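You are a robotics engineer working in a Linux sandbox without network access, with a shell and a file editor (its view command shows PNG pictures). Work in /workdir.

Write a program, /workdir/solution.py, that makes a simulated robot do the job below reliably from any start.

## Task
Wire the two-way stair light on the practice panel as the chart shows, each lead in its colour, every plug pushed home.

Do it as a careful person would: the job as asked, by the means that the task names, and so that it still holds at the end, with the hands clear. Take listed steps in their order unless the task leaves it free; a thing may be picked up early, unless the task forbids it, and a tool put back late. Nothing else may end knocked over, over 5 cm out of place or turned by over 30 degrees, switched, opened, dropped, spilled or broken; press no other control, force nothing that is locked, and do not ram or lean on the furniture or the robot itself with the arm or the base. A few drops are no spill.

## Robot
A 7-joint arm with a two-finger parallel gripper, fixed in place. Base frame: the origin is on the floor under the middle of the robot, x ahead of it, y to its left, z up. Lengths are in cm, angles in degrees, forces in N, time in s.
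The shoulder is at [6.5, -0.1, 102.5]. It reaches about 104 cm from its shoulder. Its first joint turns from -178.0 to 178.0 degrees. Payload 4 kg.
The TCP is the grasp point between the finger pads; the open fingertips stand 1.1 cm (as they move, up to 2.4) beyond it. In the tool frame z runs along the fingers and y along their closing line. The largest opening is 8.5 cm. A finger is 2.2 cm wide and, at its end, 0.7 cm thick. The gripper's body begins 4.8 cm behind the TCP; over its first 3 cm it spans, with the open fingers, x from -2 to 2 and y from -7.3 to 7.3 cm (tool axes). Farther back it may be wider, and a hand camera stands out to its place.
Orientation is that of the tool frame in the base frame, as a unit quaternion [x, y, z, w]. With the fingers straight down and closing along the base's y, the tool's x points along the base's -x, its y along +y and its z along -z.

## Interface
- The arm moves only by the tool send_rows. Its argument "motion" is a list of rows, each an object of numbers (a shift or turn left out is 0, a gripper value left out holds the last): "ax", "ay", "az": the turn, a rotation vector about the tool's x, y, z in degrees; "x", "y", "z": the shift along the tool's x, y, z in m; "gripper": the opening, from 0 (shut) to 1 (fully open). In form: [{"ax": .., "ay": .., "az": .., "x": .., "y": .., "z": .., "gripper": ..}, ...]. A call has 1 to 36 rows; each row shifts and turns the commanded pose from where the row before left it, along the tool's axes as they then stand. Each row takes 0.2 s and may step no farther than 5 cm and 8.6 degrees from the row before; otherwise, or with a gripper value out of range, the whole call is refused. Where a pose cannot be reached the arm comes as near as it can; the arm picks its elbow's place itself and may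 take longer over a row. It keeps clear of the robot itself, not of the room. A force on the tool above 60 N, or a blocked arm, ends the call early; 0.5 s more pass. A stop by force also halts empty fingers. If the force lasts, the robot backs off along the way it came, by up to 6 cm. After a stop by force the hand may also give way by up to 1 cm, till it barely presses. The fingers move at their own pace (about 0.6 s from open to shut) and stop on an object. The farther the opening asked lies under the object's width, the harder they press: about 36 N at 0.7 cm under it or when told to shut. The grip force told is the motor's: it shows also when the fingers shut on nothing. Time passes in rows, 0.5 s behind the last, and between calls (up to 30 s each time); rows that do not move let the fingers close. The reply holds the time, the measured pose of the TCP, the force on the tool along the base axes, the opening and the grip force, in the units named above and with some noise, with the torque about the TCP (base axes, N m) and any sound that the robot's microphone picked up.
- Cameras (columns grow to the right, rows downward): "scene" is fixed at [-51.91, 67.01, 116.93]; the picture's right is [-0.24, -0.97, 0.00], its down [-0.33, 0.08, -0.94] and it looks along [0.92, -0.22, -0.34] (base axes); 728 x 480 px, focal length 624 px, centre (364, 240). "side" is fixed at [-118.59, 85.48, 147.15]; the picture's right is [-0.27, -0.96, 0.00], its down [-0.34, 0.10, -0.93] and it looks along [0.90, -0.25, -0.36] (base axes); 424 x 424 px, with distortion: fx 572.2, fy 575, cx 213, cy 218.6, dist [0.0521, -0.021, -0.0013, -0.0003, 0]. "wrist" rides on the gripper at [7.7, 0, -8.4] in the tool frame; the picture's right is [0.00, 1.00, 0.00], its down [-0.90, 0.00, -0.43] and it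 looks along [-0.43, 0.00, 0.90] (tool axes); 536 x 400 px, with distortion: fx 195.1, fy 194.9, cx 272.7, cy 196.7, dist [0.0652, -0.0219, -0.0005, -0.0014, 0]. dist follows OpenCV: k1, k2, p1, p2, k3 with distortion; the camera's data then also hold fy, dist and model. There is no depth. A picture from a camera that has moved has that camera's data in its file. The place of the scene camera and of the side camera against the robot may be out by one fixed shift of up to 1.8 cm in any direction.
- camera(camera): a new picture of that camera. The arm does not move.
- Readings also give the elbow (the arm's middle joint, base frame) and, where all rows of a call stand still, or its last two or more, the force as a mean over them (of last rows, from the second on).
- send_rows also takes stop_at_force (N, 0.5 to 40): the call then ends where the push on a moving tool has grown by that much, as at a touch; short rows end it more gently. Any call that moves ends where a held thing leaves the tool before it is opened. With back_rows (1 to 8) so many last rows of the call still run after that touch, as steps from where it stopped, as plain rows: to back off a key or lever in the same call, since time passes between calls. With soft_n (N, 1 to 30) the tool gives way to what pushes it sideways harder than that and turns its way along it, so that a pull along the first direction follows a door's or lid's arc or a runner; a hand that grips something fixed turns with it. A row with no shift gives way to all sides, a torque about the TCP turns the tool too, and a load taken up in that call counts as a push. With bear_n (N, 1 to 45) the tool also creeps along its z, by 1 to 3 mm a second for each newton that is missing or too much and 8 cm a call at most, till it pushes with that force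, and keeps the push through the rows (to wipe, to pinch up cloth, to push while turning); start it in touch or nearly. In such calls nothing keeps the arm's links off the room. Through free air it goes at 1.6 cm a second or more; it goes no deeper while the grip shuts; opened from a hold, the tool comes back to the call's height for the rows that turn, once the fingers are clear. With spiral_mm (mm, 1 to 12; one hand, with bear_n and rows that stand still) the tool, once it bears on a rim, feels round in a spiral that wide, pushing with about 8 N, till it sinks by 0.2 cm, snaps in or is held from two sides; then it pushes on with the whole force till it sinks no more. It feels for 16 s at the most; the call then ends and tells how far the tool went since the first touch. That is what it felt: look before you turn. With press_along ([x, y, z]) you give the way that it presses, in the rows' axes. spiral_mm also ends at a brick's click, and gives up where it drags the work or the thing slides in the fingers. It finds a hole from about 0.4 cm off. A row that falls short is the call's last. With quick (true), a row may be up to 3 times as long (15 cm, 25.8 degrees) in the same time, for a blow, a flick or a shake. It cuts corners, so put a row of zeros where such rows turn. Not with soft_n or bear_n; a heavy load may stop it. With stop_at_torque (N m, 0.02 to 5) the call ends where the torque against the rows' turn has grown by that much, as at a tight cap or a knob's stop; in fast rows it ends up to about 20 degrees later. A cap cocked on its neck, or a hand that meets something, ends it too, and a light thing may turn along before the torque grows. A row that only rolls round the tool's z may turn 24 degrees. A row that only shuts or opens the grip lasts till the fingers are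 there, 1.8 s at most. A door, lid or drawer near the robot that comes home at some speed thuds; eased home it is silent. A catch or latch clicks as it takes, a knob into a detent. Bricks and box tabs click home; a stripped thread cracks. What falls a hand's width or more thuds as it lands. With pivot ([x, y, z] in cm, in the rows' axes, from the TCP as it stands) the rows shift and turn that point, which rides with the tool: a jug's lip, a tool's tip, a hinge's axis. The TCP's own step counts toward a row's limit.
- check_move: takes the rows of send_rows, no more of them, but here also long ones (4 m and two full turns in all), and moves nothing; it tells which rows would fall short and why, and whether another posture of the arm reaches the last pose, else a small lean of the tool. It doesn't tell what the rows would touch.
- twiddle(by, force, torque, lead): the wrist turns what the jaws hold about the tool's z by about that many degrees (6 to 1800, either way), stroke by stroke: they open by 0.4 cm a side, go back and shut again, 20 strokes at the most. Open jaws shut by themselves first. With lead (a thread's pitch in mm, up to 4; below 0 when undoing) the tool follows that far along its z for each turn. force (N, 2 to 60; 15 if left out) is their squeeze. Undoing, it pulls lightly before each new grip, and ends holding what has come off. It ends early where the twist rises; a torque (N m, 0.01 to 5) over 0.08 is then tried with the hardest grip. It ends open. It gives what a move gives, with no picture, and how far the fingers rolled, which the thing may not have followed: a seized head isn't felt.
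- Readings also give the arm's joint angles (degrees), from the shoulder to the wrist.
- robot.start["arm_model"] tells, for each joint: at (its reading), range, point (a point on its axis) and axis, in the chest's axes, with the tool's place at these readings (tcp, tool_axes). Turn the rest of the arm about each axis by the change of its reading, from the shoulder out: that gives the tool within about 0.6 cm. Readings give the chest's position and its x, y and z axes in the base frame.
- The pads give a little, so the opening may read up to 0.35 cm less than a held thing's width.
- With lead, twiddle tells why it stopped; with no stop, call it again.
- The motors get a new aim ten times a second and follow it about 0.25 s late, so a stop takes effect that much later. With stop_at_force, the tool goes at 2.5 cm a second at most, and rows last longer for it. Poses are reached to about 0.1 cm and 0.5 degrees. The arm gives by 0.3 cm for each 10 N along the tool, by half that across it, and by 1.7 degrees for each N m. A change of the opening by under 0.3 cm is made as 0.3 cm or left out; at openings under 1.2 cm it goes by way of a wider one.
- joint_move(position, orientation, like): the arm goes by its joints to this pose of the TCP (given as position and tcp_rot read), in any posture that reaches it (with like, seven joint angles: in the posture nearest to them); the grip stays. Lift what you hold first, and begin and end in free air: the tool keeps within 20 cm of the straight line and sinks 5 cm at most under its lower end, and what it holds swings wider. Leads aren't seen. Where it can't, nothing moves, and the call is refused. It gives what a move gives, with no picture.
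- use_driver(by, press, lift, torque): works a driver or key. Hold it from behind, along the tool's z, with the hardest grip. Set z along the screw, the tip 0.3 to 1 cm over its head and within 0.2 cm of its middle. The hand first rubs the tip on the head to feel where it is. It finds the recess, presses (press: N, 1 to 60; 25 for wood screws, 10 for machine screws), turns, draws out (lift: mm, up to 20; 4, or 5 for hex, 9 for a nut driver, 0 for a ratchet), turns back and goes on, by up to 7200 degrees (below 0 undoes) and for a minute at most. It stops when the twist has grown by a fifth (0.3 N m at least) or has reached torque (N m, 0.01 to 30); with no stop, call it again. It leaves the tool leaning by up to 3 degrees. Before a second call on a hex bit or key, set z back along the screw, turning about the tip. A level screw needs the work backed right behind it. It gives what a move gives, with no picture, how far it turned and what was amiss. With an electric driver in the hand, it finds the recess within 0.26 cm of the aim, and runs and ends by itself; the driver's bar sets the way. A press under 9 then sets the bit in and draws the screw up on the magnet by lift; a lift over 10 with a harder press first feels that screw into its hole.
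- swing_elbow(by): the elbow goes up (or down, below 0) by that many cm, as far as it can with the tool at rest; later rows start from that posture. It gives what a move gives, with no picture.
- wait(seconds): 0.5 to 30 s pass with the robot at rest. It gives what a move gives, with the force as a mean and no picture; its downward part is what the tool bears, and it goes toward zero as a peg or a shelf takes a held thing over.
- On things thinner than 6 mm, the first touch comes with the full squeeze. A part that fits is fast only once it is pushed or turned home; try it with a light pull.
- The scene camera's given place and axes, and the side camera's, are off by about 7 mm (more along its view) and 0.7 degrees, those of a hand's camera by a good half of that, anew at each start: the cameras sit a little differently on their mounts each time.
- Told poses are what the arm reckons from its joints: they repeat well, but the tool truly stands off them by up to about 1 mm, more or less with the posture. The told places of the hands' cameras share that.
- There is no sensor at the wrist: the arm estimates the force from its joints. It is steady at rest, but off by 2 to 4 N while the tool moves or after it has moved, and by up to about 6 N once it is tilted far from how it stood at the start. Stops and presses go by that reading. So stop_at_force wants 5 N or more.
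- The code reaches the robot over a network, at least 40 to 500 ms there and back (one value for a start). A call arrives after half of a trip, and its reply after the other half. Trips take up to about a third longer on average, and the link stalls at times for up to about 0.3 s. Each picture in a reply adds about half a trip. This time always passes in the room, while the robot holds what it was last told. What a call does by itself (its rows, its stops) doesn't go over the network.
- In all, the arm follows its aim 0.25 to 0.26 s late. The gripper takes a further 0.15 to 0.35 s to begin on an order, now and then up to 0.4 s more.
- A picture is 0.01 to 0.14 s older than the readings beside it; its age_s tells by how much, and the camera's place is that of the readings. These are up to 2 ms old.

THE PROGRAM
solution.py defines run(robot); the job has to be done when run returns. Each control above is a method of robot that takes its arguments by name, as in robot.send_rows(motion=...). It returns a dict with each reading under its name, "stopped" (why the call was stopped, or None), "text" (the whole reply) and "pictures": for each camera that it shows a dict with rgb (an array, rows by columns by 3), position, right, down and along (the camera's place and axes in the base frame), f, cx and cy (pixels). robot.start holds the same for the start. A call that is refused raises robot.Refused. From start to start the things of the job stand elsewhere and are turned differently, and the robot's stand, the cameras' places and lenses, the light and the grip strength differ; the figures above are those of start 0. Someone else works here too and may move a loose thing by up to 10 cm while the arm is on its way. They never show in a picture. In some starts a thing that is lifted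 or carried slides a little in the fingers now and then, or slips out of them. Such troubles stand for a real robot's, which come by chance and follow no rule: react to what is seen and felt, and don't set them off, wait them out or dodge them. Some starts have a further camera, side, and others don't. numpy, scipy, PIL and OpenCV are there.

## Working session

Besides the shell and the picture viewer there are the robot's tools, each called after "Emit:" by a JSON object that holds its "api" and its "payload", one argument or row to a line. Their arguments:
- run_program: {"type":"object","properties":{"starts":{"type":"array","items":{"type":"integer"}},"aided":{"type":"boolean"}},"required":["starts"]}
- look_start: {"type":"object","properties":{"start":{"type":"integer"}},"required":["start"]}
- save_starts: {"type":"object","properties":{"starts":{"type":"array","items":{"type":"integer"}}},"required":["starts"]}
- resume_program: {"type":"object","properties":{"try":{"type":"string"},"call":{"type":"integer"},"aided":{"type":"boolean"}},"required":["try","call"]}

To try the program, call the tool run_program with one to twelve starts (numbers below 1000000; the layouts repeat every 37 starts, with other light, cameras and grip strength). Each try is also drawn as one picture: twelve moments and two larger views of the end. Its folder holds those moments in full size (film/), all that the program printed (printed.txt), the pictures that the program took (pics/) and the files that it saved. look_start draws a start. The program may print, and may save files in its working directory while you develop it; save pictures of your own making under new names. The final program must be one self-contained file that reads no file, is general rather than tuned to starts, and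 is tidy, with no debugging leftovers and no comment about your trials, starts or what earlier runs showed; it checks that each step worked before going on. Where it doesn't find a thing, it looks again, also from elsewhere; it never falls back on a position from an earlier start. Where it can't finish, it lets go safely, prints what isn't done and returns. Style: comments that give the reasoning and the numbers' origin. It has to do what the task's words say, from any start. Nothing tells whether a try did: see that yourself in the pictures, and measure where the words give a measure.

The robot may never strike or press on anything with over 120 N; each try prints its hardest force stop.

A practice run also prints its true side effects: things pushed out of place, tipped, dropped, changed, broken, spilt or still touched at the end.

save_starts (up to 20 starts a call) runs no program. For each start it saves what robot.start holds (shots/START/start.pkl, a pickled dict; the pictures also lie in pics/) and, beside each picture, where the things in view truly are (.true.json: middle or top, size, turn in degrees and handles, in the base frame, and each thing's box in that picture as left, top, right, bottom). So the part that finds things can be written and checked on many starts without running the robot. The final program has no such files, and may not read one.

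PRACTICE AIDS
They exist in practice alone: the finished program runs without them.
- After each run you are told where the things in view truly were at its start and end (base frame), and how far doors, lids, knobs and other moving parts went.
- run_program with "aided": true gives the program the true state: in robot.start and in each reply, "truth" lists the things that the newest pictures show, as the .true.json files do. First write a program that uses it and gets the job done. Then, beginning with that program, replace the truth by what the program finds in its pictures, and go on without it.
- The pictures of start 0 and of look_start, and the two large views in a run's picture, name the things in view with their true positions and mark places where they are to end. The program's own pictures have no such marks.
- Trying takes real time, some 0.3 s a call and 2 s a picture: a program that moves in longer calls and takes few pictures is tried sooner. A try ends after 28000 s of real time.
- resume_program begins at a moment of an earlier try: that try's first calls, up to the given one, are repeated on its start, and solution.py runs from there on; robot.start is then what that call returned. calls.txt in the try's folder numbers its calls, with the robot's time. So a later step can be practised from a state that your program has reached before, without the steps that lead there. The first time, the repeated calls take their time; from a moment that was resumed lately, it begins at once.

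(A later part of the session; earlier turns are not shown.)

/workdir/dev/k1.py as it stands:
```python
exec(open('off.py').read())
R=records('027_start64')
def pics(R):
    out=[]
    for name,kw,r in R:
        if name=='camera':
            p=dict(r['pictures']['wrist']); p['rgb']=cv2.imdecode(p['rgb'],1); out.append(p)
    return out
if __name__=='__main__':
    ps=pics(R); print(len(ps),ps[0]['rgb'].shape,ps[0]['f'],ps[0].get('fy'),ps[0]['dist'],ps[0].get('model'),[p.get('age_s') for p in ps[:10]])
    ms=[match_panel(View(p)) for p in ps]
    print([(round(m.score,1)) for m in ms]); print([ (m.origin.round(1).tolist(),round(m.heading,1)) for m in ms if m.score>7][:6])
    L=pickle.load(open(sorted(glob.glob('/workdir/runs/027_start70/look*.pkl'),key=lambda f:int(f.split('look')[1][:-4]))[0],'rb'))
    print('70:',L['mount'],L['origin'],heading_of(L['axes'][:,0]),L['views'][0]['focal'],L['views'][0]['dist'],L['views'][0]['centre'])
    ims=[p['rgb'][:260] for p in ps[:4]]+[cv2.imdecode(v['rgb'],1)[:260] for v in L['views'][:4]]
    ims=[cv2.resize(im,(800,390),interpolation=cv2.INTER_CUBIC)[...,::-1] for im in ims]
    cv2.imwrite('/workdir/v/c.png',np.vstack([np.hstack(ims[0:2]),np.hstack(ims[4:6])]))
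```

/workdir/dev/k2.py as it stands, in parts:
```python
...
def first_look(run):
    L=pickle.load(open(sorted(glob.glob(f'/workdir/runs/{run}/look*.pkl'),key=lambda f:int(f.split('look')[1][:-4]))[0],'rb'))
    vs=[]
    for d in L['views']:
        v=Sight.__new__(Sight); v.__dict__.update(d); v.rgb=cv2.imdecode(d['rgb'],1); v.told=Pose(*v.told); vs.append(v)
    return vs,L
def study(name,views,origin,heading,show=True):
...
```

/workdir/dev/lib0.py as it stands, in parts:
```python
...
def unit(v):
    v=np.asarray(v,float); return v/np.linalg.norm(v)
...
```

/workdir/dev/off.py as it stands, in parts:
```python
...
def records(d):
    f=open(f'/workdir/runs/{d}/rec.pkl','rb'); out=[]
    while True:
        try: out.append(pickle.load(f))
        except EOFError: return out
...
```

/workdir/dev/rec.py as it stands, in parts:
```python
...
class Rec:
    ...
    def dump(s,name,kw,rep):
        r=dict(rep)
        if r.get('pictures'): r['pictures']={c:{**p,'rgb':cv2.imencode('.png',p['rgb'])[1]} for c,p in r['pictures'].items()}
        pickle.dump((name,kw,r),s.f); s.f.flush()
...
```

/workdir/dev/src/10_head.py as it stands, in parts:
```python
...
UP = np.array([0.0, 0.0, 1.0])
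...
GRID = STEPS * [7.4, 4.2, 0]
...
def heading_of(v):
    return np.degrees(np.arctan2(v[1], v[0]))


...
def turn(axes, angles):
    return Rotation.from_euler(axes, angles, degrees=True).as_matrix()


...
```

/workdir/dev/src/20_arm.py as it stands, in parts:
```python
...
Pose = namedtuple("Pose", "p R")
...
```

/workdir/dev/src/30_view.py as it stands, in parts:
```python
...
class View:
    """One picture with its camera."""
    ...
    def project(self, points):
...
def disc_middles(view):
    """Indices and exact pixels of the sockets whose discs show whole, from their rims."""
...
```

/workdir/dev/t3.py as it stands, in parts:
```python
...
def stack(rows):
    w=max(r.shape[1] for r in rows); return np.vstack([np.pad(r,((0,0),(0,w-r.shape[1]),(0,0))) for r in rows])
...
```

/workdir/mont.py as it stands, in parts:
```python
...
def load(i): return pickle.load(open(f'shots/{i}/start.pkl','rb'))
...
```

```bash
cd /workdir/dev; cat > k3.py <<'E'
exec(open('off.py').read())
R=records('027_start64')
c=[r for n,k,r in R if n=='camera'][2]; print(c.keys(),c['text'],{k:v for k,v in c['pictures']['wrist'].items() if k!='rgb'})
def lag(R,N=10):
    prev=None; out=[]
    for name,kw,r in R:
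        if name=='camera':
            p=r['pictures']['wrist']; Rt=Rotation.from_quat(prev['tcp_rot']).as_matrix()
            cp=(np.array(p['position'])-prev['position'])@Rt
            cR=Rt.T@np.stack([p['right'],p['down'],p['along']],1)
            out.append(np.r_[p['age_s'],cp,Rotation.from_matrix(cR).as_rotvec(degrees=True)])
        if 'position' in r: prev=r
        if len(out)>=N: break
    return np.array(out)
print(lag(R,14))
print([r['text'] for n,k,r in R if n=='send_rows'][6])
for d in sorted(glob.glob('/workdir/runs/02[3467]*/rec.pkl')):
    run=d.split('/')[-2]; o=lag(records(run)); print(run,o[:,0].mean().round(2),o[:,1:].std(0))
E
python k3.py; sed -n 5,42p ../runs/027_start64/out.txt | grep -v "check\|camera" | cut -c1-130
```

```text
dict_keys(['stopped', 'text', 'taken', 'pictures']) taken {'position': array([ 37.13,  26.53, 103.78]), 'right': array([-0.02, -1.  , -0.  ]), 'down': array([-0.95,  0.02, -0.3 ]), 'along': array([ 0.3 , -0.  , -0.95]), 'f': 195.1, 'cx': 272.7, 'cy': 196.7, 'fy': 194.9, 'dist': array([ 0.07, -0.02, -0.  , -0.  ,  0.  ]), 'model': 'radial', 'age_s': 0.107}
[[  0.1    7.7   -0.03  -8.47 -19.78 -20.11  88.36]
 [  0.11   7.65  -0.    -8.41 -20.08 -20.16  88.41]
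 [  0.11   7.7   -0.04  -8.43 -19.92 -20.1   88.3 ]
 [  0.1    7.7   -0.02  -8.45 -19.92 -20.    88.31]
 [  0.08   7.71  -0.01  -8.44 -20.   -19.96  88.32]
 [  0.09   7.72  -0.02  -8.47 -19.97 -20.16  88.37]
 [  0.11   7.72  -0.03  -8.47 -20.08 -19.83  88.5 ]
 [  0.11   7.66  -0.05  -8.42 -20.12 -20.07  88.34]
 [  0.1    7.65  -0.01  -8.44 -20.06 -19.81  88.5 ]
 [  0.09   7.71  -0.04  -8.43 -19.77 -20.1   88.13]
 [  0.1    7.74   0.07  -8.41 -19.93 -20.21  88.39]
 [  0.11   7.71  -0.01  -8.45 -19.95 -20.    88.47]
 [  0.1    7.71  -0.01  -8.49 -19.89 -20.07  88.57]
 [  0.09   7.66   0.02  -8.46 -19.99 -20.04  88.43]]
t: 28.2
position: [45.05, 12.26, 92.35]
tcp_rot: [0.811, 0.457, 0.317, -0.179]
contact_force: [0.2, -1.8, 0.9]
moment: [0.08, -0.01, 0.06]
grip_width: 2.8
grip_force: 0.0
joint angles: [-58.0, 34.4, -64.2, 130.7, -31.7, 12.9, 93.1]
elbow: [17.58, -20.2, 137.48]
joints allow a turn about the tool's z of: [310.0, -190.0]
chest position: [0.02, -0.0, 102.49]
chest axes: [[1.0, 0.0, 0.0], [0.0, 1.0, 0.0], [0.0, 0.0, 1.0]]
023_start82 0.03 [0.03 0.01 0.05 0.05 0.07 0.04]
023_start86 0.03 [0.02 0.01 0.03 0.04 0.03 0.05]
024_start112 0.1 [0.03 0.03 0.04 0.07 0.06 0.07]
024_start114 0.1 [0.04 0.02 0.03 0.09 0.07 0.06]
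024_start137 0.04 [0.03 0.03 0.03 0.1  0.09 0.08]
024_start85 0.04 [0.03 0.02 0.03 0.07 0.07 0.07]
027_start64 0.1 [0.03 0.02 0.02 0.12 0.12 0.1 ]
  #6 send_ 2  t 11.0 p [46.58, 22.3, 98.39] F [0.5, 0.0, 0.5] w 2.8 q [28, 15, -1, 103, 0, 47, 0] 
  #9 send_ 13  t 15.4 p [53.11, 7.38, 88.67] F [0.1, -1.3, 0.7] w 2.8 q [-48, 58, -47, 94, -19, 55, 115] 
  #11 swing 0  t 17.6 p [53.04, 7.33, 88.68] F [1.1, -1.2, 0.5] w 2.8 q [-35, 50, -22, 95, -40, 63, 133] 
  #13 send_ 17  t 23.9 p [37.26, 26.49, 92.36] F [1.0, -1.4, 1.0] w 2.8 q [26, 32, -59, 131, -96, -70, 38] 
  #16 send_ 13  t 28.2 p [45.05, 12.26, 92.35] F [0.2, -1.8, 0.9] w 2.8 q [-58, 34, -64, 131, -32, 13, 93] 
  #19 send_ 8  t 32.3 p [24.41, 37.34, 93.68] F [-0.1, -0.5, -0.8] w 2.8 q [62, 8, -1, 132, -2, 11, 2] 
  #22 send_ 13  t 39.2 p [12.02, 58.2, 85.91] F [0.8, -1.6, 0.1] w 2.8 q [103, 77, 0, 28, 43, 111, -127] 
  #25 send_ 7  t 42.2 p [11.02, 42.93, 86.1] F [1.1, -1.9, 1.7] w 2.8 q [114, 43, -7, 117, 70, 65, -159] 
  #28 send_ 21  t 49.1 p [59.43, 1.85, 90.26] F [2.1, -1.1, 0.4] w 2.8 q [12, 25, 13, 128, 20, -17, -21] 
  #31 send_ 9  t 52.9 p [67.23, -15.08, 86.13] F [1.1, -0.5, 0.3] w 2.8 q [-40, 61, -5, 66, 128, -74, -56] 
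  #34 send_ 10  t 56.5 p [68.92, 2.38, 96.44] F [0.5, -0.7, -0.2] w 2.8 q [30, 45, 56, 73, 137, -67, -152] 
  #37 send_ 7  t 60.4 p [46.99, 21.45, 98.41] F [0.6, -2.0, 0.9] w 2.8 q [68, 20, 56, 105, 152, -52, -144] 
  #39 send_ 1  t 61.7 p [47.07, 21.44, 98.4] F [0.7, -2.3, 0.5] w 2.8 q [68, 20, 56, 105, 152, -52, -144] 
  #40 send_ 2  t 62.8 p [47.04, 21.43, 102.28] F [0.5, -1.6, -0.2] w 2.8 q [70, 18, 59, 100, 156, -58, -148] 
  #41 joint 0  t 76.3 p [48.9, 9.72, 102.6] F [0.3, -0.6, -0.6] w 2.8 q [12, 19, -1, 87, 1, 74, 0] 
```

```bash
cd /workdir/dev; cat > k4.py <<'E'
exec(open('k2.py').read().split("if __name__")[0])
import re
AM=R[0][2]['arm_model']
def joints_of(run):
    q=None; out=[]
    for l in open(f'/workdir/runs/{run}/out.txt'):
        m=re.search(r' q \[([^\]]*)\]',l)
        if m: q=np.array(m[1].split(','),float)
        if ' camera ' in l: out.append(q)
    return out
if __name__=='__main__': print(AM)
E
python k4.py
```

```text
Traceback (most recent call last):
  File "/workdir/dev/k4.py", line 1, in <module>
    exec(open('k2.py').read().split("if __name__")[0])
    ~~~~^^^^^^^^^^^^^^^^^^^^^^^^^^^^^^^^^^^^^^^^^^^^^^
  File "<string>", line 1
    exec(open('k1.py').read().split("
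                                    ^
SyntaxError: unterminated string literal (detected at line 1)
```

```bash
cd /workdir/dev; python - <<'E'
a=open('k1.py').read().split("\nif __name__")[0]; b=open('k2.py').read().split("\nif __name__")[0].split('\n',1)[1]
open('cal.py','w').write(a+'\n'+b+'''
import re
AM=R[0][2]['arm_model']
def joints_of(run):
    q=None; out=[]
    for l in open(f'/workdir/runs/{run}/out.txt'):
        m=re.search(r' q \\[([^\\]]*)\\]',l)
        if m: q=np.array(m[1].split(','),float)
        if ' camera ' in l: out.append(q)
    return out
''')
exec(open('cal.py').read()); print(AM); print(R[0][2].keys()); print(R[0][2]['joint angles'])
E
```

```text
{'at': [79.99, 6.85, -0.51, 92.75, -0.22, 80.04, 99.45], 'range': [[-175.0, 175.0], [-126.0, 126.0], [-175.0, 175.0], [2.0, 145.0], [-175.0, 175.0], [-117.0, 117.0], [-175.0, 175.0]], 'point': [[6.0, 0.0, -12.84], [6.53, -0.09, 0.0], [7.59, 2.27, 20.89], [7.4, 4.85, 41.78], [10.16, 25.22, 38.3], [11.87, 35.52, 36.53], [11.79, 35.64, 19.79]], 'axis': [[0.0, 0.0, 1.0], [-0.9848, 0.1738, 0.0], [-0.0207, -0.1175, -0.9929], [-0.9863, 0.1651, 0.0011], [-0.1626, -0.9725, 0.1669], [-0.9862, 0.1657, 0.0048], [0.0037, -0.007, 1.0]], 'slides': [False, False, False, False, False, False, False], 'tcp': [11.74, 35.74, 5.58], 'tool_axes': [[-1.0, 0.0016, 0.0037], [0.0016, 1.0, 0.007], [-0.0037, 0.007, -1.0]]}
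dict_keys(['stopped', 'text', 't', 'position', 'tcp_rot', 'contact_force', 'moment', 'grip_width', 'grip_force', 'joint angles', 'elbow', 'chest position', 'chest axes', 'pictures', 'arm_model'])
[80.0, 6.9, -0.5, 92.8, -0.2, 80.0, 99.4]
```

```bash
cd /workdir/dev; cat > k5.py <<'E'
exec(open('cal.py').read())
def chain(q):
    A=np.eye(3); b=np.zeros(3); P=[]; X=[]
    for at,pt,ax,qi in zip(AM['at'],AM['point'],AM['axis'],q):
        pt=np.array(pt); ax=unit(np.array(ax)); P.append(A@pt+b); X.append(A@ax)
        r=Rotation.from_rotvec(ax*(qi-at),degrees=True).as_matrix(); b=A@(pt-r@pt)+b; A=A@r
    return np.array(P)+[0,0,102.47],np.array(X),A@np.array(AM['tcp'])+b+[0,0,102.47]
def fitq(name,vs,qs,o,prior=0.3,show=True):
    x,seen=study(name,vs,o,-45,False)
    told=[v.told for v in vs]; ch=[chain(q) for q in qs]
    def place(x):
        for v,t,(P,X,_) in zip(vs,told,ch):
            e=np.radians(x[10:]); v.told=Pose(t.p+e@np.cross(X,t.p-P),Rotation.from_rotvec(e@X).as_matrix()@t.R)
            v.place(x[:6],x[6:9],turn('Z',x[9]))
    def f(x):
        place(x); return np.concatenate([(v.project(GRID[w])-px).ravel() for v,(w,px) in zip(vs,seen) if len(w)]+[x[:6]*0.3,x[10:]*prior])
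    x=np.r_[x,np.zeros(7)]
    for _ in range(2):
        x=least_squares(f,x,loss='soft_l1',f_scale=0.4).x; err=np.median(abs(f(x))); seen=[disc_middles(v) for v in vs]
    print('   joints',x[10:],'mount',x[:6],'origin',x[6:10],'err %.2f'%err)
    if show:
      for v,(w,px),q,(P,X,tcp) in zip(vs,seen,qs,ch):
        if len(w)>5: print('    ',(v.project(GRID[w])-px).mean(0),q,'tcp shift',np.radians(x[10:])@np.cross(X,tcp-P))
    for v,t in zip(vs,told): v.told=t
    return x
if __name__=='__main__':
    vs=[View(p) for p in pics(R)]; fitq('64',vs[:20],joints_of('027_start64')[:20],np.array([55.2,26.1,78]))
    for run in ('027_start70','027_start54'):
        vs,L=first_look(run); fitq(run,vs,joints_of(run)[:10],L['origin'],show=run[-2:]=='70')
E
python k5.py
```

```text
64 x [  0.12   0.21   0.19   0.46  -0.18  -0.03  55.14  26.22  77.86 -44.85] err 0.86
   joints [-0.66  0.21 -0.06 -0.35  0.27  0.46  0.02] mount [ 0.19 -0.05 -0.05 -0.08 -0.17  0.47] origin [ 55.51  25.58  77.98 -45.73] err 0.07
     [0.09 0.03] [ 28.  15.  -1. 103.   0.  47.   0.] tcp shift [ 0.3  -0.51 -0.02]
     [ 0.03 -0.24] [-48.  58. -47.  94. -19.  55. 115.] tcp shift [ 0.07 -0.61 -0.  ]
     [0.01 0.03] [ 26.  32. -59. 131. -96. -70.  38.] tcp shift [ 0.25  0.14 -0.12]
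     [-0.01  0.05] [-58.  34. -64. 131. -32.  13.  93.] tcp shift [ 0.23 -0.33  0.12]
     [0.13 0.06] [ 62.   8.  -1. 132.  -2.  11.   2.] tcp shift [ 0.42 -0.15 -0.06]
     [-0.  -0.1] [ 12.  25.  13. 128.  20. -17. -21.] tcp shift [ 0.11 -0.6  -0.15]
     [-0.23  0.07] [-40.  61.  -5.  66. 128. -74. -56.] tcp shift [ 0.02 -0.96 -0.26]
     [-0.13 -0.07] [  30.   45.   56.   73.  137.  -67. -152.] tcp shift [ 0.38 -0.83  0.  ]
     [-0.   -0.09] [  68.   20.   56.  105.  152.  -52. -144.] tcp shift [ 0.7  -0.44  0.1 ]
     [ 0.04 -0.18] [-66.  54. -60. 128. -38.  17. 124.] tcp shift [ 0.23 -0.41  0.14]
     [ 0.06 -0.02] [  62.   37.  -36.  126. -104.  -80.   19.] tcp shift [ 0.22  0.15 -0.26]
     [0.  0.1] [-52.  78. -76.  83.  18.  65.  88.] tcp shift [ 0.1  -0.76 -0.13]
     [0.03 0.08] [ 54.   8.  -2. 131. -31.  13.  43.] tcp shift [ 0.34 -0.1  -0.04]
     [-0.02  0.08] [ 110.   41.  -13.  127.   80.   65. -167.] tcp shift [0.42 0.25 0.11]
     [0.07 0.04] [-26.  28. -26. 126.  -4. -14.  21.] tcp shift [ 0.09 -0.5  -0.1 ]
     [-0.01  0.04] [-1. 37. -1. 71. -2. 57. 10.] tcp shift [-0.01 -0.78 -0.07]
     [-0.05  0.17] [-66.  71. -60.  82.  -1.  43.  92.] tcp shift [-0.19 -0.77 -0.09]
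027_start70 x [ -0.3   -0.26  -0.21  -0.05   0.34  -0.07  51.63  37.19  77.81 -44.79] err 0.35
   joints [-1.2  -0.07  0.25  0.06 -0.13  0.05  0.87] mount [ 0.25  0.02 -0.13  0.22 -0.19  0.89] origin [ 52.57  35.59  77.86 -46.47] err 0.14
     [ 0.04 -0.15] [ 39.  18.  -1. 100.   0.  47.   0.] tcp shift [ 0.72 -0.94  0.02]
     [0.06 0.23] [-55.  61. -68. 136.   0.  -3.  82.] tcp shift [ 0.31 -0.88 -0.17]
     [-0.06 -0.02] [  89.   35.   -2.  137.   93.   55. -170.] tcp shift [ 0.85 -0.69  0.1 ]
     [-0.13  0.3 ] [-20.  43. -94. 125.  79.  55. -74.] tcp shift [ 0.62 -0.9  -0.15]
     [ 0.88 -0.05] [ 30.  28. -56. 119.  66.  28. -60.] tcp shift [ 1.15 -0.48 -0.08]
     [-0.44  0.03] [ 103.   42.  -17.  130.  100.   64. -167.] tcp shift [ 1.22 -0.17  0.09]
     [ 0.05 -0.07] [ 21.  24.  14. 133.  17. -20. -18.] tcp shift [ 0.2  -1.3   0.04]
     [0.18 0.03] [  5.  34. -10.  79.   8.  53.  -6.] tcp shift [ 0.21 -1.43  0.02]
     [-0.2  -0.68] [-67.  74. -68.  98.  16.  30.  75.] tcp shift [-0.2  -1.2  -0.17]
027_start54 x [ -0.19   0.06   0.06  -0.13  -0.06   0.19  51.58  36.86  77.89 -44.91] err 0.07
   joints [ 0.01 -0.02 -0.   -0.   -0.01  0.05  0.1 ] mount [-0.1   0.01  0.01 -0.17 -0.1   0.35] origin [ 51.63  36.78  77.98 -44.98] err 0.04
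```

```bash
cd /workdir/dev; cat > k6.py <<'E'
import os; os.environ['OMP_NUM_THREADS']='1'; os.environ['OPENBLAS_NUM_THREADS']='1'
exec(open('k5.py').read().split("\ndef fitq")[0])
import io,contextlib
def data(run):
    if run=='027_start64': vs=[View(p) for p in pics(R)][:20]; o=np.array([55.2,26.1,78])
    else: vs,L=first_look(run); o=L['origin']
    qs=joints_of(run)[:len(vs)]
    with contextlib.redirect_stdout(io.StringIO()): x,seen=study(run,vs,o,-45,False)
    return run,x,[(v.told.p,v.told.R,v.focal,v.centre,v.dist,q,w,px) for v,q,(w,px) in zip(vs,qs,seen)]
from multiprocessing import Pool
runs=[os.path.basename(d) for d in sorted(glob.glob('/workdir/runs/02[13467]_*')) if glob.glob(d+'/look0[3-4]*.pkl') or '027_start64' in d]
with Pool(2) as P: D=P.map(data,runs)
pickle.dump(D,open('cal.pkl','wb')); print(len(D))
E
time python k6.py; cat > k7.py <<'E'
exec(open('k5.py').read().split("\ndef fitq")[0])
D=pickle.load(open('cal.pkl','rb'))
def model(d,kind,prior=1.0,use=None):
    run,x0,V=d; vs=[]; 
    for p,Rm,f,c,di,q,w,px in V:
        v=View.__new__(View); v.focal,v.centre,v.dist=f,c,di; v.t0=Pose(p,Rm); v.q=q; v.w=w; v.px=px; v.P,v.X,v.tcp=chain(q); 
        if len(w)>3: vs.append(v)
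    n={'none':0,'joint':5}[kind]
    def f(x,vs):
        out=[]
        for v in vs:
            e=np.radians(np.r_[0,x[10:],0]) if n else np.zeros(7)
            v.told=Pose(v.t0.p+e@np.cross(v.X,v.t0.p-v.P),Rotation.from_rotvec(e@v.X).as_matrix()@v.t0.R); v.place(x[:6],x[6:9],turn('Z',x[9]))
            out.append((v.project(GRID[v.w])-v.px).ravel())
        return out
    s=least_squares(lambda x:np.concatenate(f(x,vs)+[x[:6]*0.3,x[10:]*prior]),np.r_[x0,np.zeros(n)],loss='soft_l1',f_scale=0.4)
    r=f(s.x,vs); return s.x,np.sqrt(np.mean(np.concatenate(r)**2)),vs,r
if __name__=='__main__':
  rows=[]
  for d in D:
    a=model(d,'none'); b=model(d,'joint'); rows.append((a[1],d[0],b[1],b[0][10:],a[0][8],b[0][8],b[0][9],np.linalg.norm(a[0][6:8]-b[0][6:8])))
  rows.sort(key=lambda r:-r[0])
  for r in rows[:18]+rows[18::6]: print('%s rms %.2f -> %.2f'%(r[1],r[0],r[2]),r[3],'z %.2f -> %.2f hd %.2f dxy %.2f'%r[4:])
  print(np.std([r[4] for r in rows]),np.std([r[5] for r in rows]),np.mean([r[4] for r in rows]),np.mean([r[5] for r in rows]))
E
python k7.py
```

```text
49
027_start64 rms 1.89 -> 0.11 [ 0.2  -0.07 -0.34  0.27  0.47] z 77.84 -> 77.99 hd -45.07 dxy 0.13
027_start70 rms 0.72 -> 0.31 [-0.07  0.26  0.04 -0.13  0.05] z 77.81 -> 77.88 hd -45.28 dxy 0.67
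027_start182 rms 0.57 -> 0.15 [-0.08  0.1   0.05  0.12 -0.09] z 77.87 -> 77.87 hd -45.23 dxy 0.18
026_start33 rms 0.52 -> 0.08 [-0.03 -0.2  -0.09  0.12  0.02] z 77.97 -> 78.03 hd -44.91 dxy 0.47
026_start27 rms 0.48 -> 0.08 [ 0.12  0.01 -0.1   0.11 -0.03] z 78.18 -> 78.03 hd -45.07 dxy 0.13
027_start68 rms 0.36 -> 0.07 [-0.07  0.01  0.03  0.11 -0.02] z 77.99 -> 77.98 hd -44.99 dxy 0.20
023_start93 rms 0.35 -> 0.15 [-0.1  -0.01 -0.05  0.08  0.02] z 77.95 -> 77.95 hd -45.13 dxy 0.22
021_start26 rms 0.29 -> 0.25 [ 0.04 -0.01  0.04 -0.04 -0.02] z 77.89 -> 77.95 hd -44.97 dxy 0.06
024_start111 rms 0.28 -> 0.14 [ 0.16  0.12 -0.08  0.03  0.02] z 78.04 -> 78.02 hd -45.05 dxy 0.14
023_start88 rms 0.27 -> 0.09 [ 0.03 -0.14 -0.09  0.07  0.04] z 77.97 -> 78.01 hd -44.97 dxy 0.25
027_start101 rms 0.25 -> 0.09 [ 0.09  0.06 -0.1  -0.02 -0.01] z 78.14 -> 78.04 hd -45.14 dxy 0.12
024_start113 rms 0.23 -> 0.07 [ 0.07 -0.05 -0.06  0.03  0.07] z 77.93 -> 77.94 hd -44.98 dxy 0.04
023_start89 rms 0.20 -> 0.14 [ 0.    0.05 -0.05 -0.03  0.01] z 78.03 -> 77.96 hd -45.04 dxy 0.05
024_start135 rms 0.20 -> 0.15 [-0.01  0.03 -0.06 -0.03  0.05] z 77.90 -> 77.93 hd -45.07 dxy 0.09
024_start114 rms 0.20 -> 0.09 [-0.17 -0.06  0.11  0.    0.03] z 77.91 -> 78.02 hd -44.92 dxy 0.11
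023_start92 rms 0.20 -> 0.18 [-0.02 -0.05  0.04  0.   -0.  ] z 77.88 -> 77.93 hd -45.00 dxy 0.07
027_start48 rms 0.19 -> 0.10 [ 0.02  0.02  0.01  0.07 -0.01] z 77.97 -> 77.99 hd -45.03 dxy 0.07
021_start0 rms 0.19 -> 0.08 [-0.01  0.04  0.08 -0.02 -0.01] z 77.88 -> 77.93 hd -45.03 dxy 0.12
021_start21 rms 0.19 -> 0.07 [-0.01  0.03 -0.07 -0.01 -0.01] z 78.02 -> 77.99 hd -45.02 dxy 0.09
024_start112 rms 0.16 -> 0.08 [-0.02 -0.01  0.    0.04 -0.02] z 78.02 -> 78.03 hd -45.01 dxy 0.04
023_start91 rms 0.14 -> 0.08 [-0.03 -0.06  0.    0.03  0.01] z 77.96 -> 78.01 hd -44.97 dxy 0.10
024_start131 rms 0.13 -> 0.07 [ 0.05 -0.01 -0.    0.01  0.01] z 78.01 -> 78.01 hd -45.10 dxy 0.05
023_start95 rms 0.12 -> 0.09 [-0.01 -0.01 -0.    0.02  0.02] z 77.97 -> 77.97 hd -45.01 dxy 0.01
026_start31 rms 0.08 -> 0.06 [-0.    0.06  0.01 -0.01 -0.01] z 77.98 -> 77.96 hd -45.08 dxy 0.10
0.06751225018089323 0.049436881574758104 77.978070521499 77.99453073381288
real	0m20.373s
user	0m33.823s
sys	0m0.990s
```

```bash
cd /workdir/dev; cat > k8.py <<'E'
exec(open('k7.py').read().split("\nif __name__")[0])
for d in D:
    if d[0] in ('027_start70','021_start26','023_start92','027_start182','027_start64'):
        x,rms,vs,r=model(d,'joint'); print(d[0],x)
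        for v,ri in zip(vs,r):
            ri=ri.reshape(-1,2)
            if abs(ri).max()>0.3: print('   n%2d'%len(ri),ri.mean(0),ri.std(0),v.q,'model tcp vs told cam %.2f'%np.linalg.norm(v.tcp-v.t0.p))
E
python k8.py; sed -n 5,37p ../runs/027_start70/out.txt | grep -v "check" | cut -c1-130
```

```text
021_start26 [ -0.18  -0.08  -0.02  -0.52   0.27   0.22  41.02  33.21  77.95 -44.97   0.04  -0.01   0.04  -0.04  -0.02]
   n14 [-0.13  0.01] [0.16 0.06] [ 39.   6.  -3. 119.   0.  40.   0.] model tcp vs told cam 11.58
   n14 [ 0.04 -0.07] [0.08 0.18] [-23.  40.  -1. 126. -62.  60. 164.] model tcp vs told cam 11.81
   n14 [-0.05  0.01] [0.17 0.25] [ 100.   40.   -9.  126.   65.   66. -168.] model tcp vs told cam 11.34
   n14 [-0.14  0.3 ] [0.13 0.09] [  50.    9.  -29.  131.   52.   41. -106.] model tcp vs told cam 11.75
   n 8 [ 0.45 -0.05] [0.06 0.07] [ 44.  16. -41. 131.  62.  13. -61.] model tcp vs told cam 11.62
   n 7 [ 0.47 -0.01] [0.09 0.19] [ 110.   59.  -33.   91.   72.   92. -156.] model tcp vs told cam 11.51
   n 9 [ 0.22 -0.37] [0.12 0.11] [-24.  17. -37. 129.  57.  13. -56.] model tcp vs told cam 11.82
   n11 [-0.34  0.06] [0.18 0.09] [-45.  46.   0. 114. 110. -60. -23.] model tcp vs told cam 11.29
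   n 9 [-0.1   0.04] [0.16 0.08] [  39.   72.   63.   21.  -31.  110. -111.] model tcp vs told cam 11.49
023_start92 [ -0.13   0.24  -0.32   0.21  -0.14  -0.22  51.64  43.87  77.93 -45.    -0.02  -0.05   0.04   0.    -0.  ]
   n14 [ 0.29 -0.01] [0.04 0.05] [ 42.  14.  -2. 118.   1.  18.  -1.] model tcp vs told cam 11.44
   n14 [-0.33  0.1 ] [0.16 0.1 ] [  65.   49.  -37.  108.   84.   84. -151.] model tcp vs told cam 11.53
   n 5 [0.21 0.04] [0.07 0.04] [ 109.   61.   -6.   68.   61.   79. -129.] model tcp vs told cam 11.44
   n 7 [ 0.23 -0.06] [0.07 0.06] [ -10.   60.  -65.  120.  175.   -3. -100.] model tcp vs told cam 11.34
   n 9 [ 0.2  -0.28] [0.1  0.09] [ 21.  25.   7. 128.  11. -17. -12.] model tcp vs told cam 11.02
027_start182 [  0.21  -0.12   0.54  -0.26  -0.06   0.48  48.21  40.29  77.87 -45.23  -0.08   0.1    0.05   0.12  -0.09]
   n14 [0.09 0.05] [0.12 0.15] [  97.   40.    1.  116.   68.   61. -152.] model tcp vs told cam 11.50
   n 7 [ 0.12 -0.3 ] [0.09 0.12] [ 108.   74.  -25.   39.   70.  104. -127.] model tcp vs told cam 11.05
   n 7 [-0.26  0.2 ] [0.07 0.12] [  96.   45.  -29.  127.  103.   72. -162.] model tcp vs told cam 10.96
027_start64 [  0.19  -0.05  -0.04  -0.1   -0.15   0.45  55.2   26.14  77.99 -45.07   0.2   -0.07  -0.34   0.27   0.47]
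   n 5 [-0.36  0.15] [0.06 0.07] [ 114.   43.   -7.  117.   70.   65. -159.] model tcp vs told cam 11.30
027_start70 [  0.14   0.01  -0.15   0.22   0.17   0.11  51.82  36.55  77.88 -45.28  -0.07   0.26   0.04  -0.13   0.05]
   n14 [0.04 0.22] [0.2 0.1] [-55.  61. -68. 136.   0.  -3.  82.] model tcp vs told cam 11.41
   n14 [-0.1   0.01] [0.11 0.12] [  89.   35.   -2.  137.   93.   55. -170.] model tcp vs told cam 11.63
   n14 [-0.09  0.34] [0.1  0.11] [-20.  43. -94. 125.  79.  55. -74.] model tcp vs told cam 11.09
   n 8 [ 0.76 -0.04] [0.34 0.13] [ 30.  28. -56. 119.  66.  28. -60.] model tcp vs told cam 11.95
   n 9 [-0.43 -0.02] [0.16 0.15] [ 103.   42.  -17.  130.  100.   64. -167.] model tcp vs told cam 11.23
   n13 [0.19 0.04] [0.08 0.05] [  5.  34. -10.  79.   8.  53.  -6.] model tcp vs told cam 11.67
   n11 [-0.24 -0.77] [0.16 0.18] [-67.  74. -68.  98.  16.  30.  75.] model tcp vs told cam 11.85
  #6 send_ 3  t 10.0 p [43.39, 30.82, 97.8] F [2.2, 1.1, -0.1] w 2.81 q [39, 18, -1, 100, 0, 47, 0] 
  #7 camera {'camera': 'wrist'} real 8
  #9 send_ 7  t 12.8 p [43.01, 18.27, 88.19] F [1.0, 1.6, 0.8] w 2.81 q [-55, 61, -68, 136, 0, -3, 82] 
  #10 camera {'camera': 'wrist'} real 12
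  #11 swing 0  t 17.8 p [42.95, 18.33, 88.06] F [2.6, 0.3, -0.4] w 2.81 q [-30, 38, -26, 136, 86, -38, -8] 
  #13 send_ 15  t 24.7 p [31.02, 32.78, 88.25] F [-0.4, 2.1, -0.8] w 2.81 q [89, 35, -2, 137, 93, 55, -170] 
  #14 camera {'camera': 'wrist'} real 22
  #16 send_ 6  t 29.4 p [39.66, 27.75, 95.05] F [1.6, 0.6, -0.4] w 2.81 q [-20, 43, -94, 125, 79, 55, -74] 
  #17 camera {'camera': 'wrist'} real 26
  #18 swing 0  t 31.8 p [39.66, 27.72, 95.14] F [1.0, 1.4, 0.1] w 2.81 q [-12, 17, -62, 125, 51, 23, -49] 
  #20 send_ 6  t 33.6 p [21.78, 46.53, 92.96] F [1.4, 0.1, 0.2] w 2.81 q [30, 28, -56, 119, 66, 28, -60] 
  #21 camera {'camera': 'wrist'} real 30
  #23 send_ 11  t 37.1 p [5.9, 60.44, 85.66] F [-0.4, 0.0, -0.9] w 2.81 q [107, 70, -14, 48, 59, 98, -131] 
  #24 camera {'camera': 'wrist'} real 34
  #26 send_ 7  t 39.5 p [11.08, 45.94, 85.65] F [1.1, 1.8, -1.9] w 2.81 q [103, 42, -17, 130, 100, 64, -167] 
  #27 camera {'camera': 'wrist'} real 36
  #29 send_ 19  t 45.8 p [55.71, 9.23, 89.57] F [-0.3, 1.6, -1.0] w 2.81 q [21, 24, 14, 133, 17, -20, -18] 
  #30 camera {'camera': 'wrist'} real 43
  #32 send_ 4  t 48.0 p [64.92, 11.13, 95.77] F [0.6, 2.6, -2.6] w 2.81 q [5, 34, -10, 79, 8, 53, -6] 
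  #33 camera {'camera': 'wrist'} real 46
  #35 send_ 9  t 50.6 p [61.54, -4.15, 85.58] F [1.2, 0.0, 1.1] w 2.81 q [-67, 74, -68, 98, 16, 30, 75] 
  #36 camera {'camera': 'wrist'} real 49
@36 64s all [r[ 32.1 -13.   -3.3][ 0.32 -0.95 -0.01] q0.91 | r[ 35.9 -11.8  -3.4][ 0.33 -0.94  0.  ] q0.94 | r[-42.   -0.3  -3.3][
```

```bash
cd /workdir/dev; cat > k9.py <<'E'
exec(open('k7.py').read().split("\ndef model")[0])
def basis(v,kind):
    """twists (omega, point, translation) per unit parameter -> 6-vectors (dp at origin, omega)"""
    P,X,q=v.P,v.X,np.radians(v.q); out=[]
    def rot(w,p,s=1): out.append(np.r_[np.cross(p,w),w]*np.radians(1)*s)
    for i in range(1,6): rot(X[i],P[i])
    if 'gain' in kind:
        for i in range(7): rot(X[i],P[i],q[i]*0.5)
    if 'sin' in kind:
        for i in range(7): rot(X[i],P[i],0.5*np.sin(q[i])); rot(X[i],P[i],0.5*np.cos(q[i]))
    if 'sag' in kind:
        for i in range(1,6): rot(X[i],P[i],X[i]@np.cross((v.tcp+P[5])/2-P[i],-UP)/50)
    if 'tilt' in kind:
        for i in range(6): rot(unit(np.cross(X[i],X[i+1])),P[i+1] if i%2==0 else P[i],0.5)
    if 'len' in kind:
        for i in range(1,6): out.append(np.r_[0.2*X[i],0,0,0])
    if 'off' in kind:
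        for i in range(6): out.append(np.r_[0.2*unit(np.cross(X[i],X[i+1])),0,0,0])
    return np.array(out)
def model(d,kind,prior=0.3):
    run,x0,V=d; vs=[]
    for p,Rm,f,c,di,q,w,px in V:
        v=View.__new__(View); v.focal,v.centre,v.dist=f,c,di; v.t0=Pose(p,Rm); v.q=q; v.w=w; v.px=px; v.P,v.X,v.tcp=chain(q); v.B=basis(v,kind)
        if len(w)>3: vs.append(v)
    def f(x,vs):
        out=[]
        for v in vs:
            t=x[10:]@v.B
            v.told=Pose(v.t0.p+t[:3]+np.cross(t[3:],v.t0.p),Rotation.from_rotvec(t[3:]).as_matrix()@v.t0.R); v.place(x[:6],x[6:9],turn('Z',x[9]))
            out.append((v.project(GRID[v.w])-v.px).ravel())
        return out
    s=least_squares(lambda x:np.concatenate(f(x,vs)+[x[:6]*0.3,x[10:]*prior]),np.r_[x0,np.zeros(len(vs[0].B))],loss='soft_l1',f_scale=0.4)
    r=f(s.x,vs); return s.x,np.sqrt(np.mean(np.concatenate(r)**2)),vs,r
if __name__=='__main__':
  kinds=['','gain','sin','sag','tilt','len','off','len off','tilt len off']
  print(kinds)
  for d in D:
    if d[0] in ('027_start70','021_start26','023_start92','027_start182','027_start64','023_start93','024_start111','024_start135','026_start33'):
        print(d[0].ljust(13),np.array([model(d,k)[1] for k in kinds]))
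E
time python k9.py
```

```text
['', 'gain', 'sin', 'sag', 'tilt', 'len', 'off', 'len off', 'tilt len off']
021_start26   [0.25 0.18 0.07 0.13 0.17 0.21 0.19 0.12 0.08]
023_start92   [0.18 0.11 0.08 0.14 0.13 0.14 0.1  0.09 0.08]
023_start93   [0.15 0.11 0.06 0.11 0.08 0.13 0.12 0.11 0.05]
024_start111  [0.14 0.12 0.07 0.11 0.12 0.11 0.11 0.07 0.06]
024_start135  [0.15 0.1  0.06 0.09 0.1  0.09 0.08 0.06 0.05]
026_start33   [0.08 0.06 0.05 0.07 0.07 0.07 0.07 0.06 0.05]
027_start182  [0.15 0.11 0.08 0.12 0.1  0.13 0.08 0.07 0.06]
027_start64   [0.11 0.1  0.08 0.1  0.09 0.09 0.09 0.08 0.07]
027_start70   [0.31 0.19 0.12 0.23 0.18 0.2  0.18 0.12 0.09]
real	0m11.276s
user	0m12.401s
sys	0m0.040s
```

```bash
cd /workdir/dev; cat > k10.py <<'E'
import os; os.environ['OMP_NUM_THREADS']='1'; os.environ['OPENBLAS_NUM_THREADS']='1'
exec(open('k5.py').read().split("\ndef fitq")[0])
def cams(run):
    q=None; out=[]
    for l in open(f'/workdir/runs/{run}/out.txt'):
        m=re.search(r' q \[([^\]]*)\]',l)
        if m: q=np.array(m[1].split(','),float)
        if ' camera ' in l: out.append((int(l.split()[0][1:]),q))
    return out
def data(run):
    C=cams(run); V=[]; x=None
    for f in sorted(glob.glob(f'/workdir/runs/{run}/look*.pkl'),key=lambda f:int(f.split('look')[1][:-4])):
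        n=int(f.split('look')[1][:-4]); L=pickle.load(open(f,'rb'))
        if x is None: x=np.r_[L['mount'],L['origin'],heading_of(L['axes'][:,0])]
        qs=[q for k,q in C if k<=n][-len(L['views']):]
        for d,q in zip(L['views'],qs):
            v=View.__new__(View); v.__dict__.update(d); v.rgb=cv2.imdecode(d['rgb'],1); v.told=Pose(*v.told)
            w,px=disc_middles(v)
            if len(w)>3 or len(V)<10: V.append((v.told.p,v.told.R,v.focal,v.centre,v.dist,q,w,px))
    return run,x,V
from multiprocessing import Pool
runs=['027_start70','021_start26','023_start92','027_start182','023_start93','024_start111','024_start135','026_start33','026_start27','027_start68','027_start54','027_start71']
with Pool(2) as P: D=P.map(data,runs)
pickle.dump(D,open('cal_all.pkl','wb')); print([len(d[2]) for d in D])
E
python k10.py; cat > k11.py <<'E'
exec(open('k9.py').read().split("\nif __name__")[0])
D=pickle.load(open('cal_all.pkl','rb'))
kinds=['','gain','sin','sag','tilt','len','off','len off','tilt len off','sin sag','sin tilt len off']
print(kinds)
for d in D[:7]:
    d=(d[0],d[1],d[2][:50])
    print(d[0].ljust(13),np.array([1.48*np.median(abs(np.concatenate(model(d,k)[3]))) for k in kinds]),flush=True)
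E
time python k11.py
```

```text
[298, 94, 107, 135, 88, 96, 110, 111, 119, 96, 89, 118]
['', 'gain', 'sin', 'sag', 'tilt', 'len', 'off', 'len off', 'tilt len off', 'sin sag', 'sin tilt len off']
027_start70   [0.2  0.21 0.21 0.2  0.19 0.2  0.21 0.2  0.18 0.18 0.18]
021_start26   [0.27 0.25 0.24 0.27 0.26 0.24 0.26 0.25 0.23 0.23 0.21]
023_start92   [0.19 0.18 0.18 0.18 0.17 0.18 0.19 0.18 0.18 0.17 0.16]
027_start182  [0.23 0.21 0.22 0.22 0.2  0.19 0.21 0.18 0.18 0.21 0.19]
023_start93   [0.17 0.18 0.16 0.18 0.18 0.17 0.18 0.17 0.16 0.16 0.15]
024_start111  [0.22 0.22 0.21 0.22 0.2  0.21 0.22 0.22 0.2  0.21 0.18]
024_start135  [0.17 0.16 0.15 0.16 0.16 0.16 0.15 0.15 0.15 0.14 0.15]
real	0m48.058s
user	1m27.277s
sys	0m0.060s
```

```bash
cd /workdir/dev; cat > k12.py <<'E'
exec(open('k9.py').read().split("\nif __name__")[0])
D=pickle.load(open('cal_all.pkl','rb'))
_b=basis
def basis(v,kind):
    B=_b(v,kind)
    return B[:0] if kind=='none' else B
def ins(run):
    out=[]; q=None
    for l in open(f'/workdir/runs/{run}/out.txt'):
        m=re.search(r' q \[([^\]]*)\]',l)
        if m: q=np.array(m[1].split(','),float)
        if ' lowered ' in l or ' gripped ' in l: out.append(q)
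    return out
def tcp(x,q,kind):
    v=View.__new__(View); v.q=q; v.P,v.X,v.tcp=chain(q); t=x[10:]@basis(v,kind) if len(x)>10 else np.zeros(6)
    p=v.tcp+t[:3]+np.cross(t[3:],v.tcp)
    return (p-x[6:9])@turn('Z',x[9])
for d in D:
    full=model((d[0],d[1],d[2][:90]),''); Q=ins(d[0])
    ts=[l.split() for l in open(f'/workdir/runs/{d[0]}/calls.txt')]; dt=np.mean([float(b[1])-float(a[1]) for a,b in zip(ts,ts[1:]) if b[3]=='camera' and a[3]=='send_rows'])
    res=np.array([r.reshape(-1,2).mean(0) for r in full[3]])
    out=[]
    for n,kind,prior in ((10,'none',1),(10,'',0.3),(10,'',2),(10,'',5),(20,'',2)):
        x=model((d[0],d[1],d[2][:n]),kind,prior)[0]
        e=np.array([tcp(x,q,kind)-tcp(full[0],q,'') for q in Q]); out.append(np.sqrt(np.mean(np.sum(e**2,1))))
    print(d[0].ljust(13),'dt %.2f view sd %.2f max %.1f'%(dt,1.48*np.median(abs(res)),abs(res).max()),full[0][10:],'z %.2f hd %.2f'%tuple(full[0][8:10]),'tcp err',np.array(out),flush=True)
E
time python k12.py
```

```text
027_start70   dt 0.09 view sd 0.20 max 1.5 [-0.02  0.25  0.04 -0.13  0.03] z 77.95 hd -45.17 tcp err [0.54 0.14 0.14 0.13 0.05]
021_start26   dt 0.09 view sd 0.27 max 1.2 [ 0.   -0.01  0.04 -0.02  0.01] z 78.02 hd -45.01 tcp err [0.14 0.06 0.06 0.06 0.03]
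023_start92   dt 0.15 view sd 0.17 max 1.1 [ 0.03 -0.05  0.02  0.    0.02] z 78.01 hd -44.96 tcp err [0.16 0.11 0.11 0.11 0.03]
027_start182  dt 0.17 view sd 0.20 max 1.1 [-0.03  0.07  0.07  0.13 -0.09] z 77.98 hd -45.11 tcp err [0.15 0.15 0.15 0.15 0.05]
023_start93   dt 0.13 view sd 0.18 max 0.9 [-0.03 -0.   -0.06  0.05  0.02] z 77.98 hd -45.10 tcp err [0.11 0.1  0.1  0.1  0.02]
024_start111  dt 0.07 view sd 0.24 max 1.2 [ 0.02  0.04 -0.03  0.   -0.  ] z 78.03 hd -45.01 tcp err [0.06 0.12 0.12 0.11 0.04]
024_start135  dt 0.13 view sd 0.16 max 0.7 [-0.03  0.   -0.   -0.02  0.03] z 78.01 hd -44.97 tcp err [0.08 0.09 0.09 0.09 0.06]
026_start33   dt 0.06 view sd 0.15 max 0.5 [ 0.01 -0.17 -0.09  0.12  0.01] z 78.01 hd -44.93 tcp err [0.31 0.06 0.06 0.05 0.02]
026_start27   dt 0.06 view sd 0.15 max 0.8 [ 0.13  0.03 -0.08  0.1  -0.05] z 78.02 hd -45.06 tcp err [0.11 0.04 0.04 0.04 0.04]
027_start68   dt 0.23 view sd 0.12 max 0.3 [-0.07 -0.05  0.05  0.11 -0.04] z 78.03 hd -44.91 tcp err [0.19 0.06 0.06 0.06 0.01]
027_start54   dt 0.12 view sd 0.13 max 0.6 [-0.03 -0.    0.02 -0.01  0.04] z 78.02 hd -45.03 tcp err [0.15 0.04 0.04 0.04 0.02]
027_start71   dt 0.08 view sd 0.16 max 0.5 [ 0.02 -0.03 -0.01 -0.01  0.04] z 77.98 hd -45.03 tcp err [0.06 0.06 0.06 0.05 0.03]
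real	0m13.293s
user	0m19.579s
sys	0m0.048s
```

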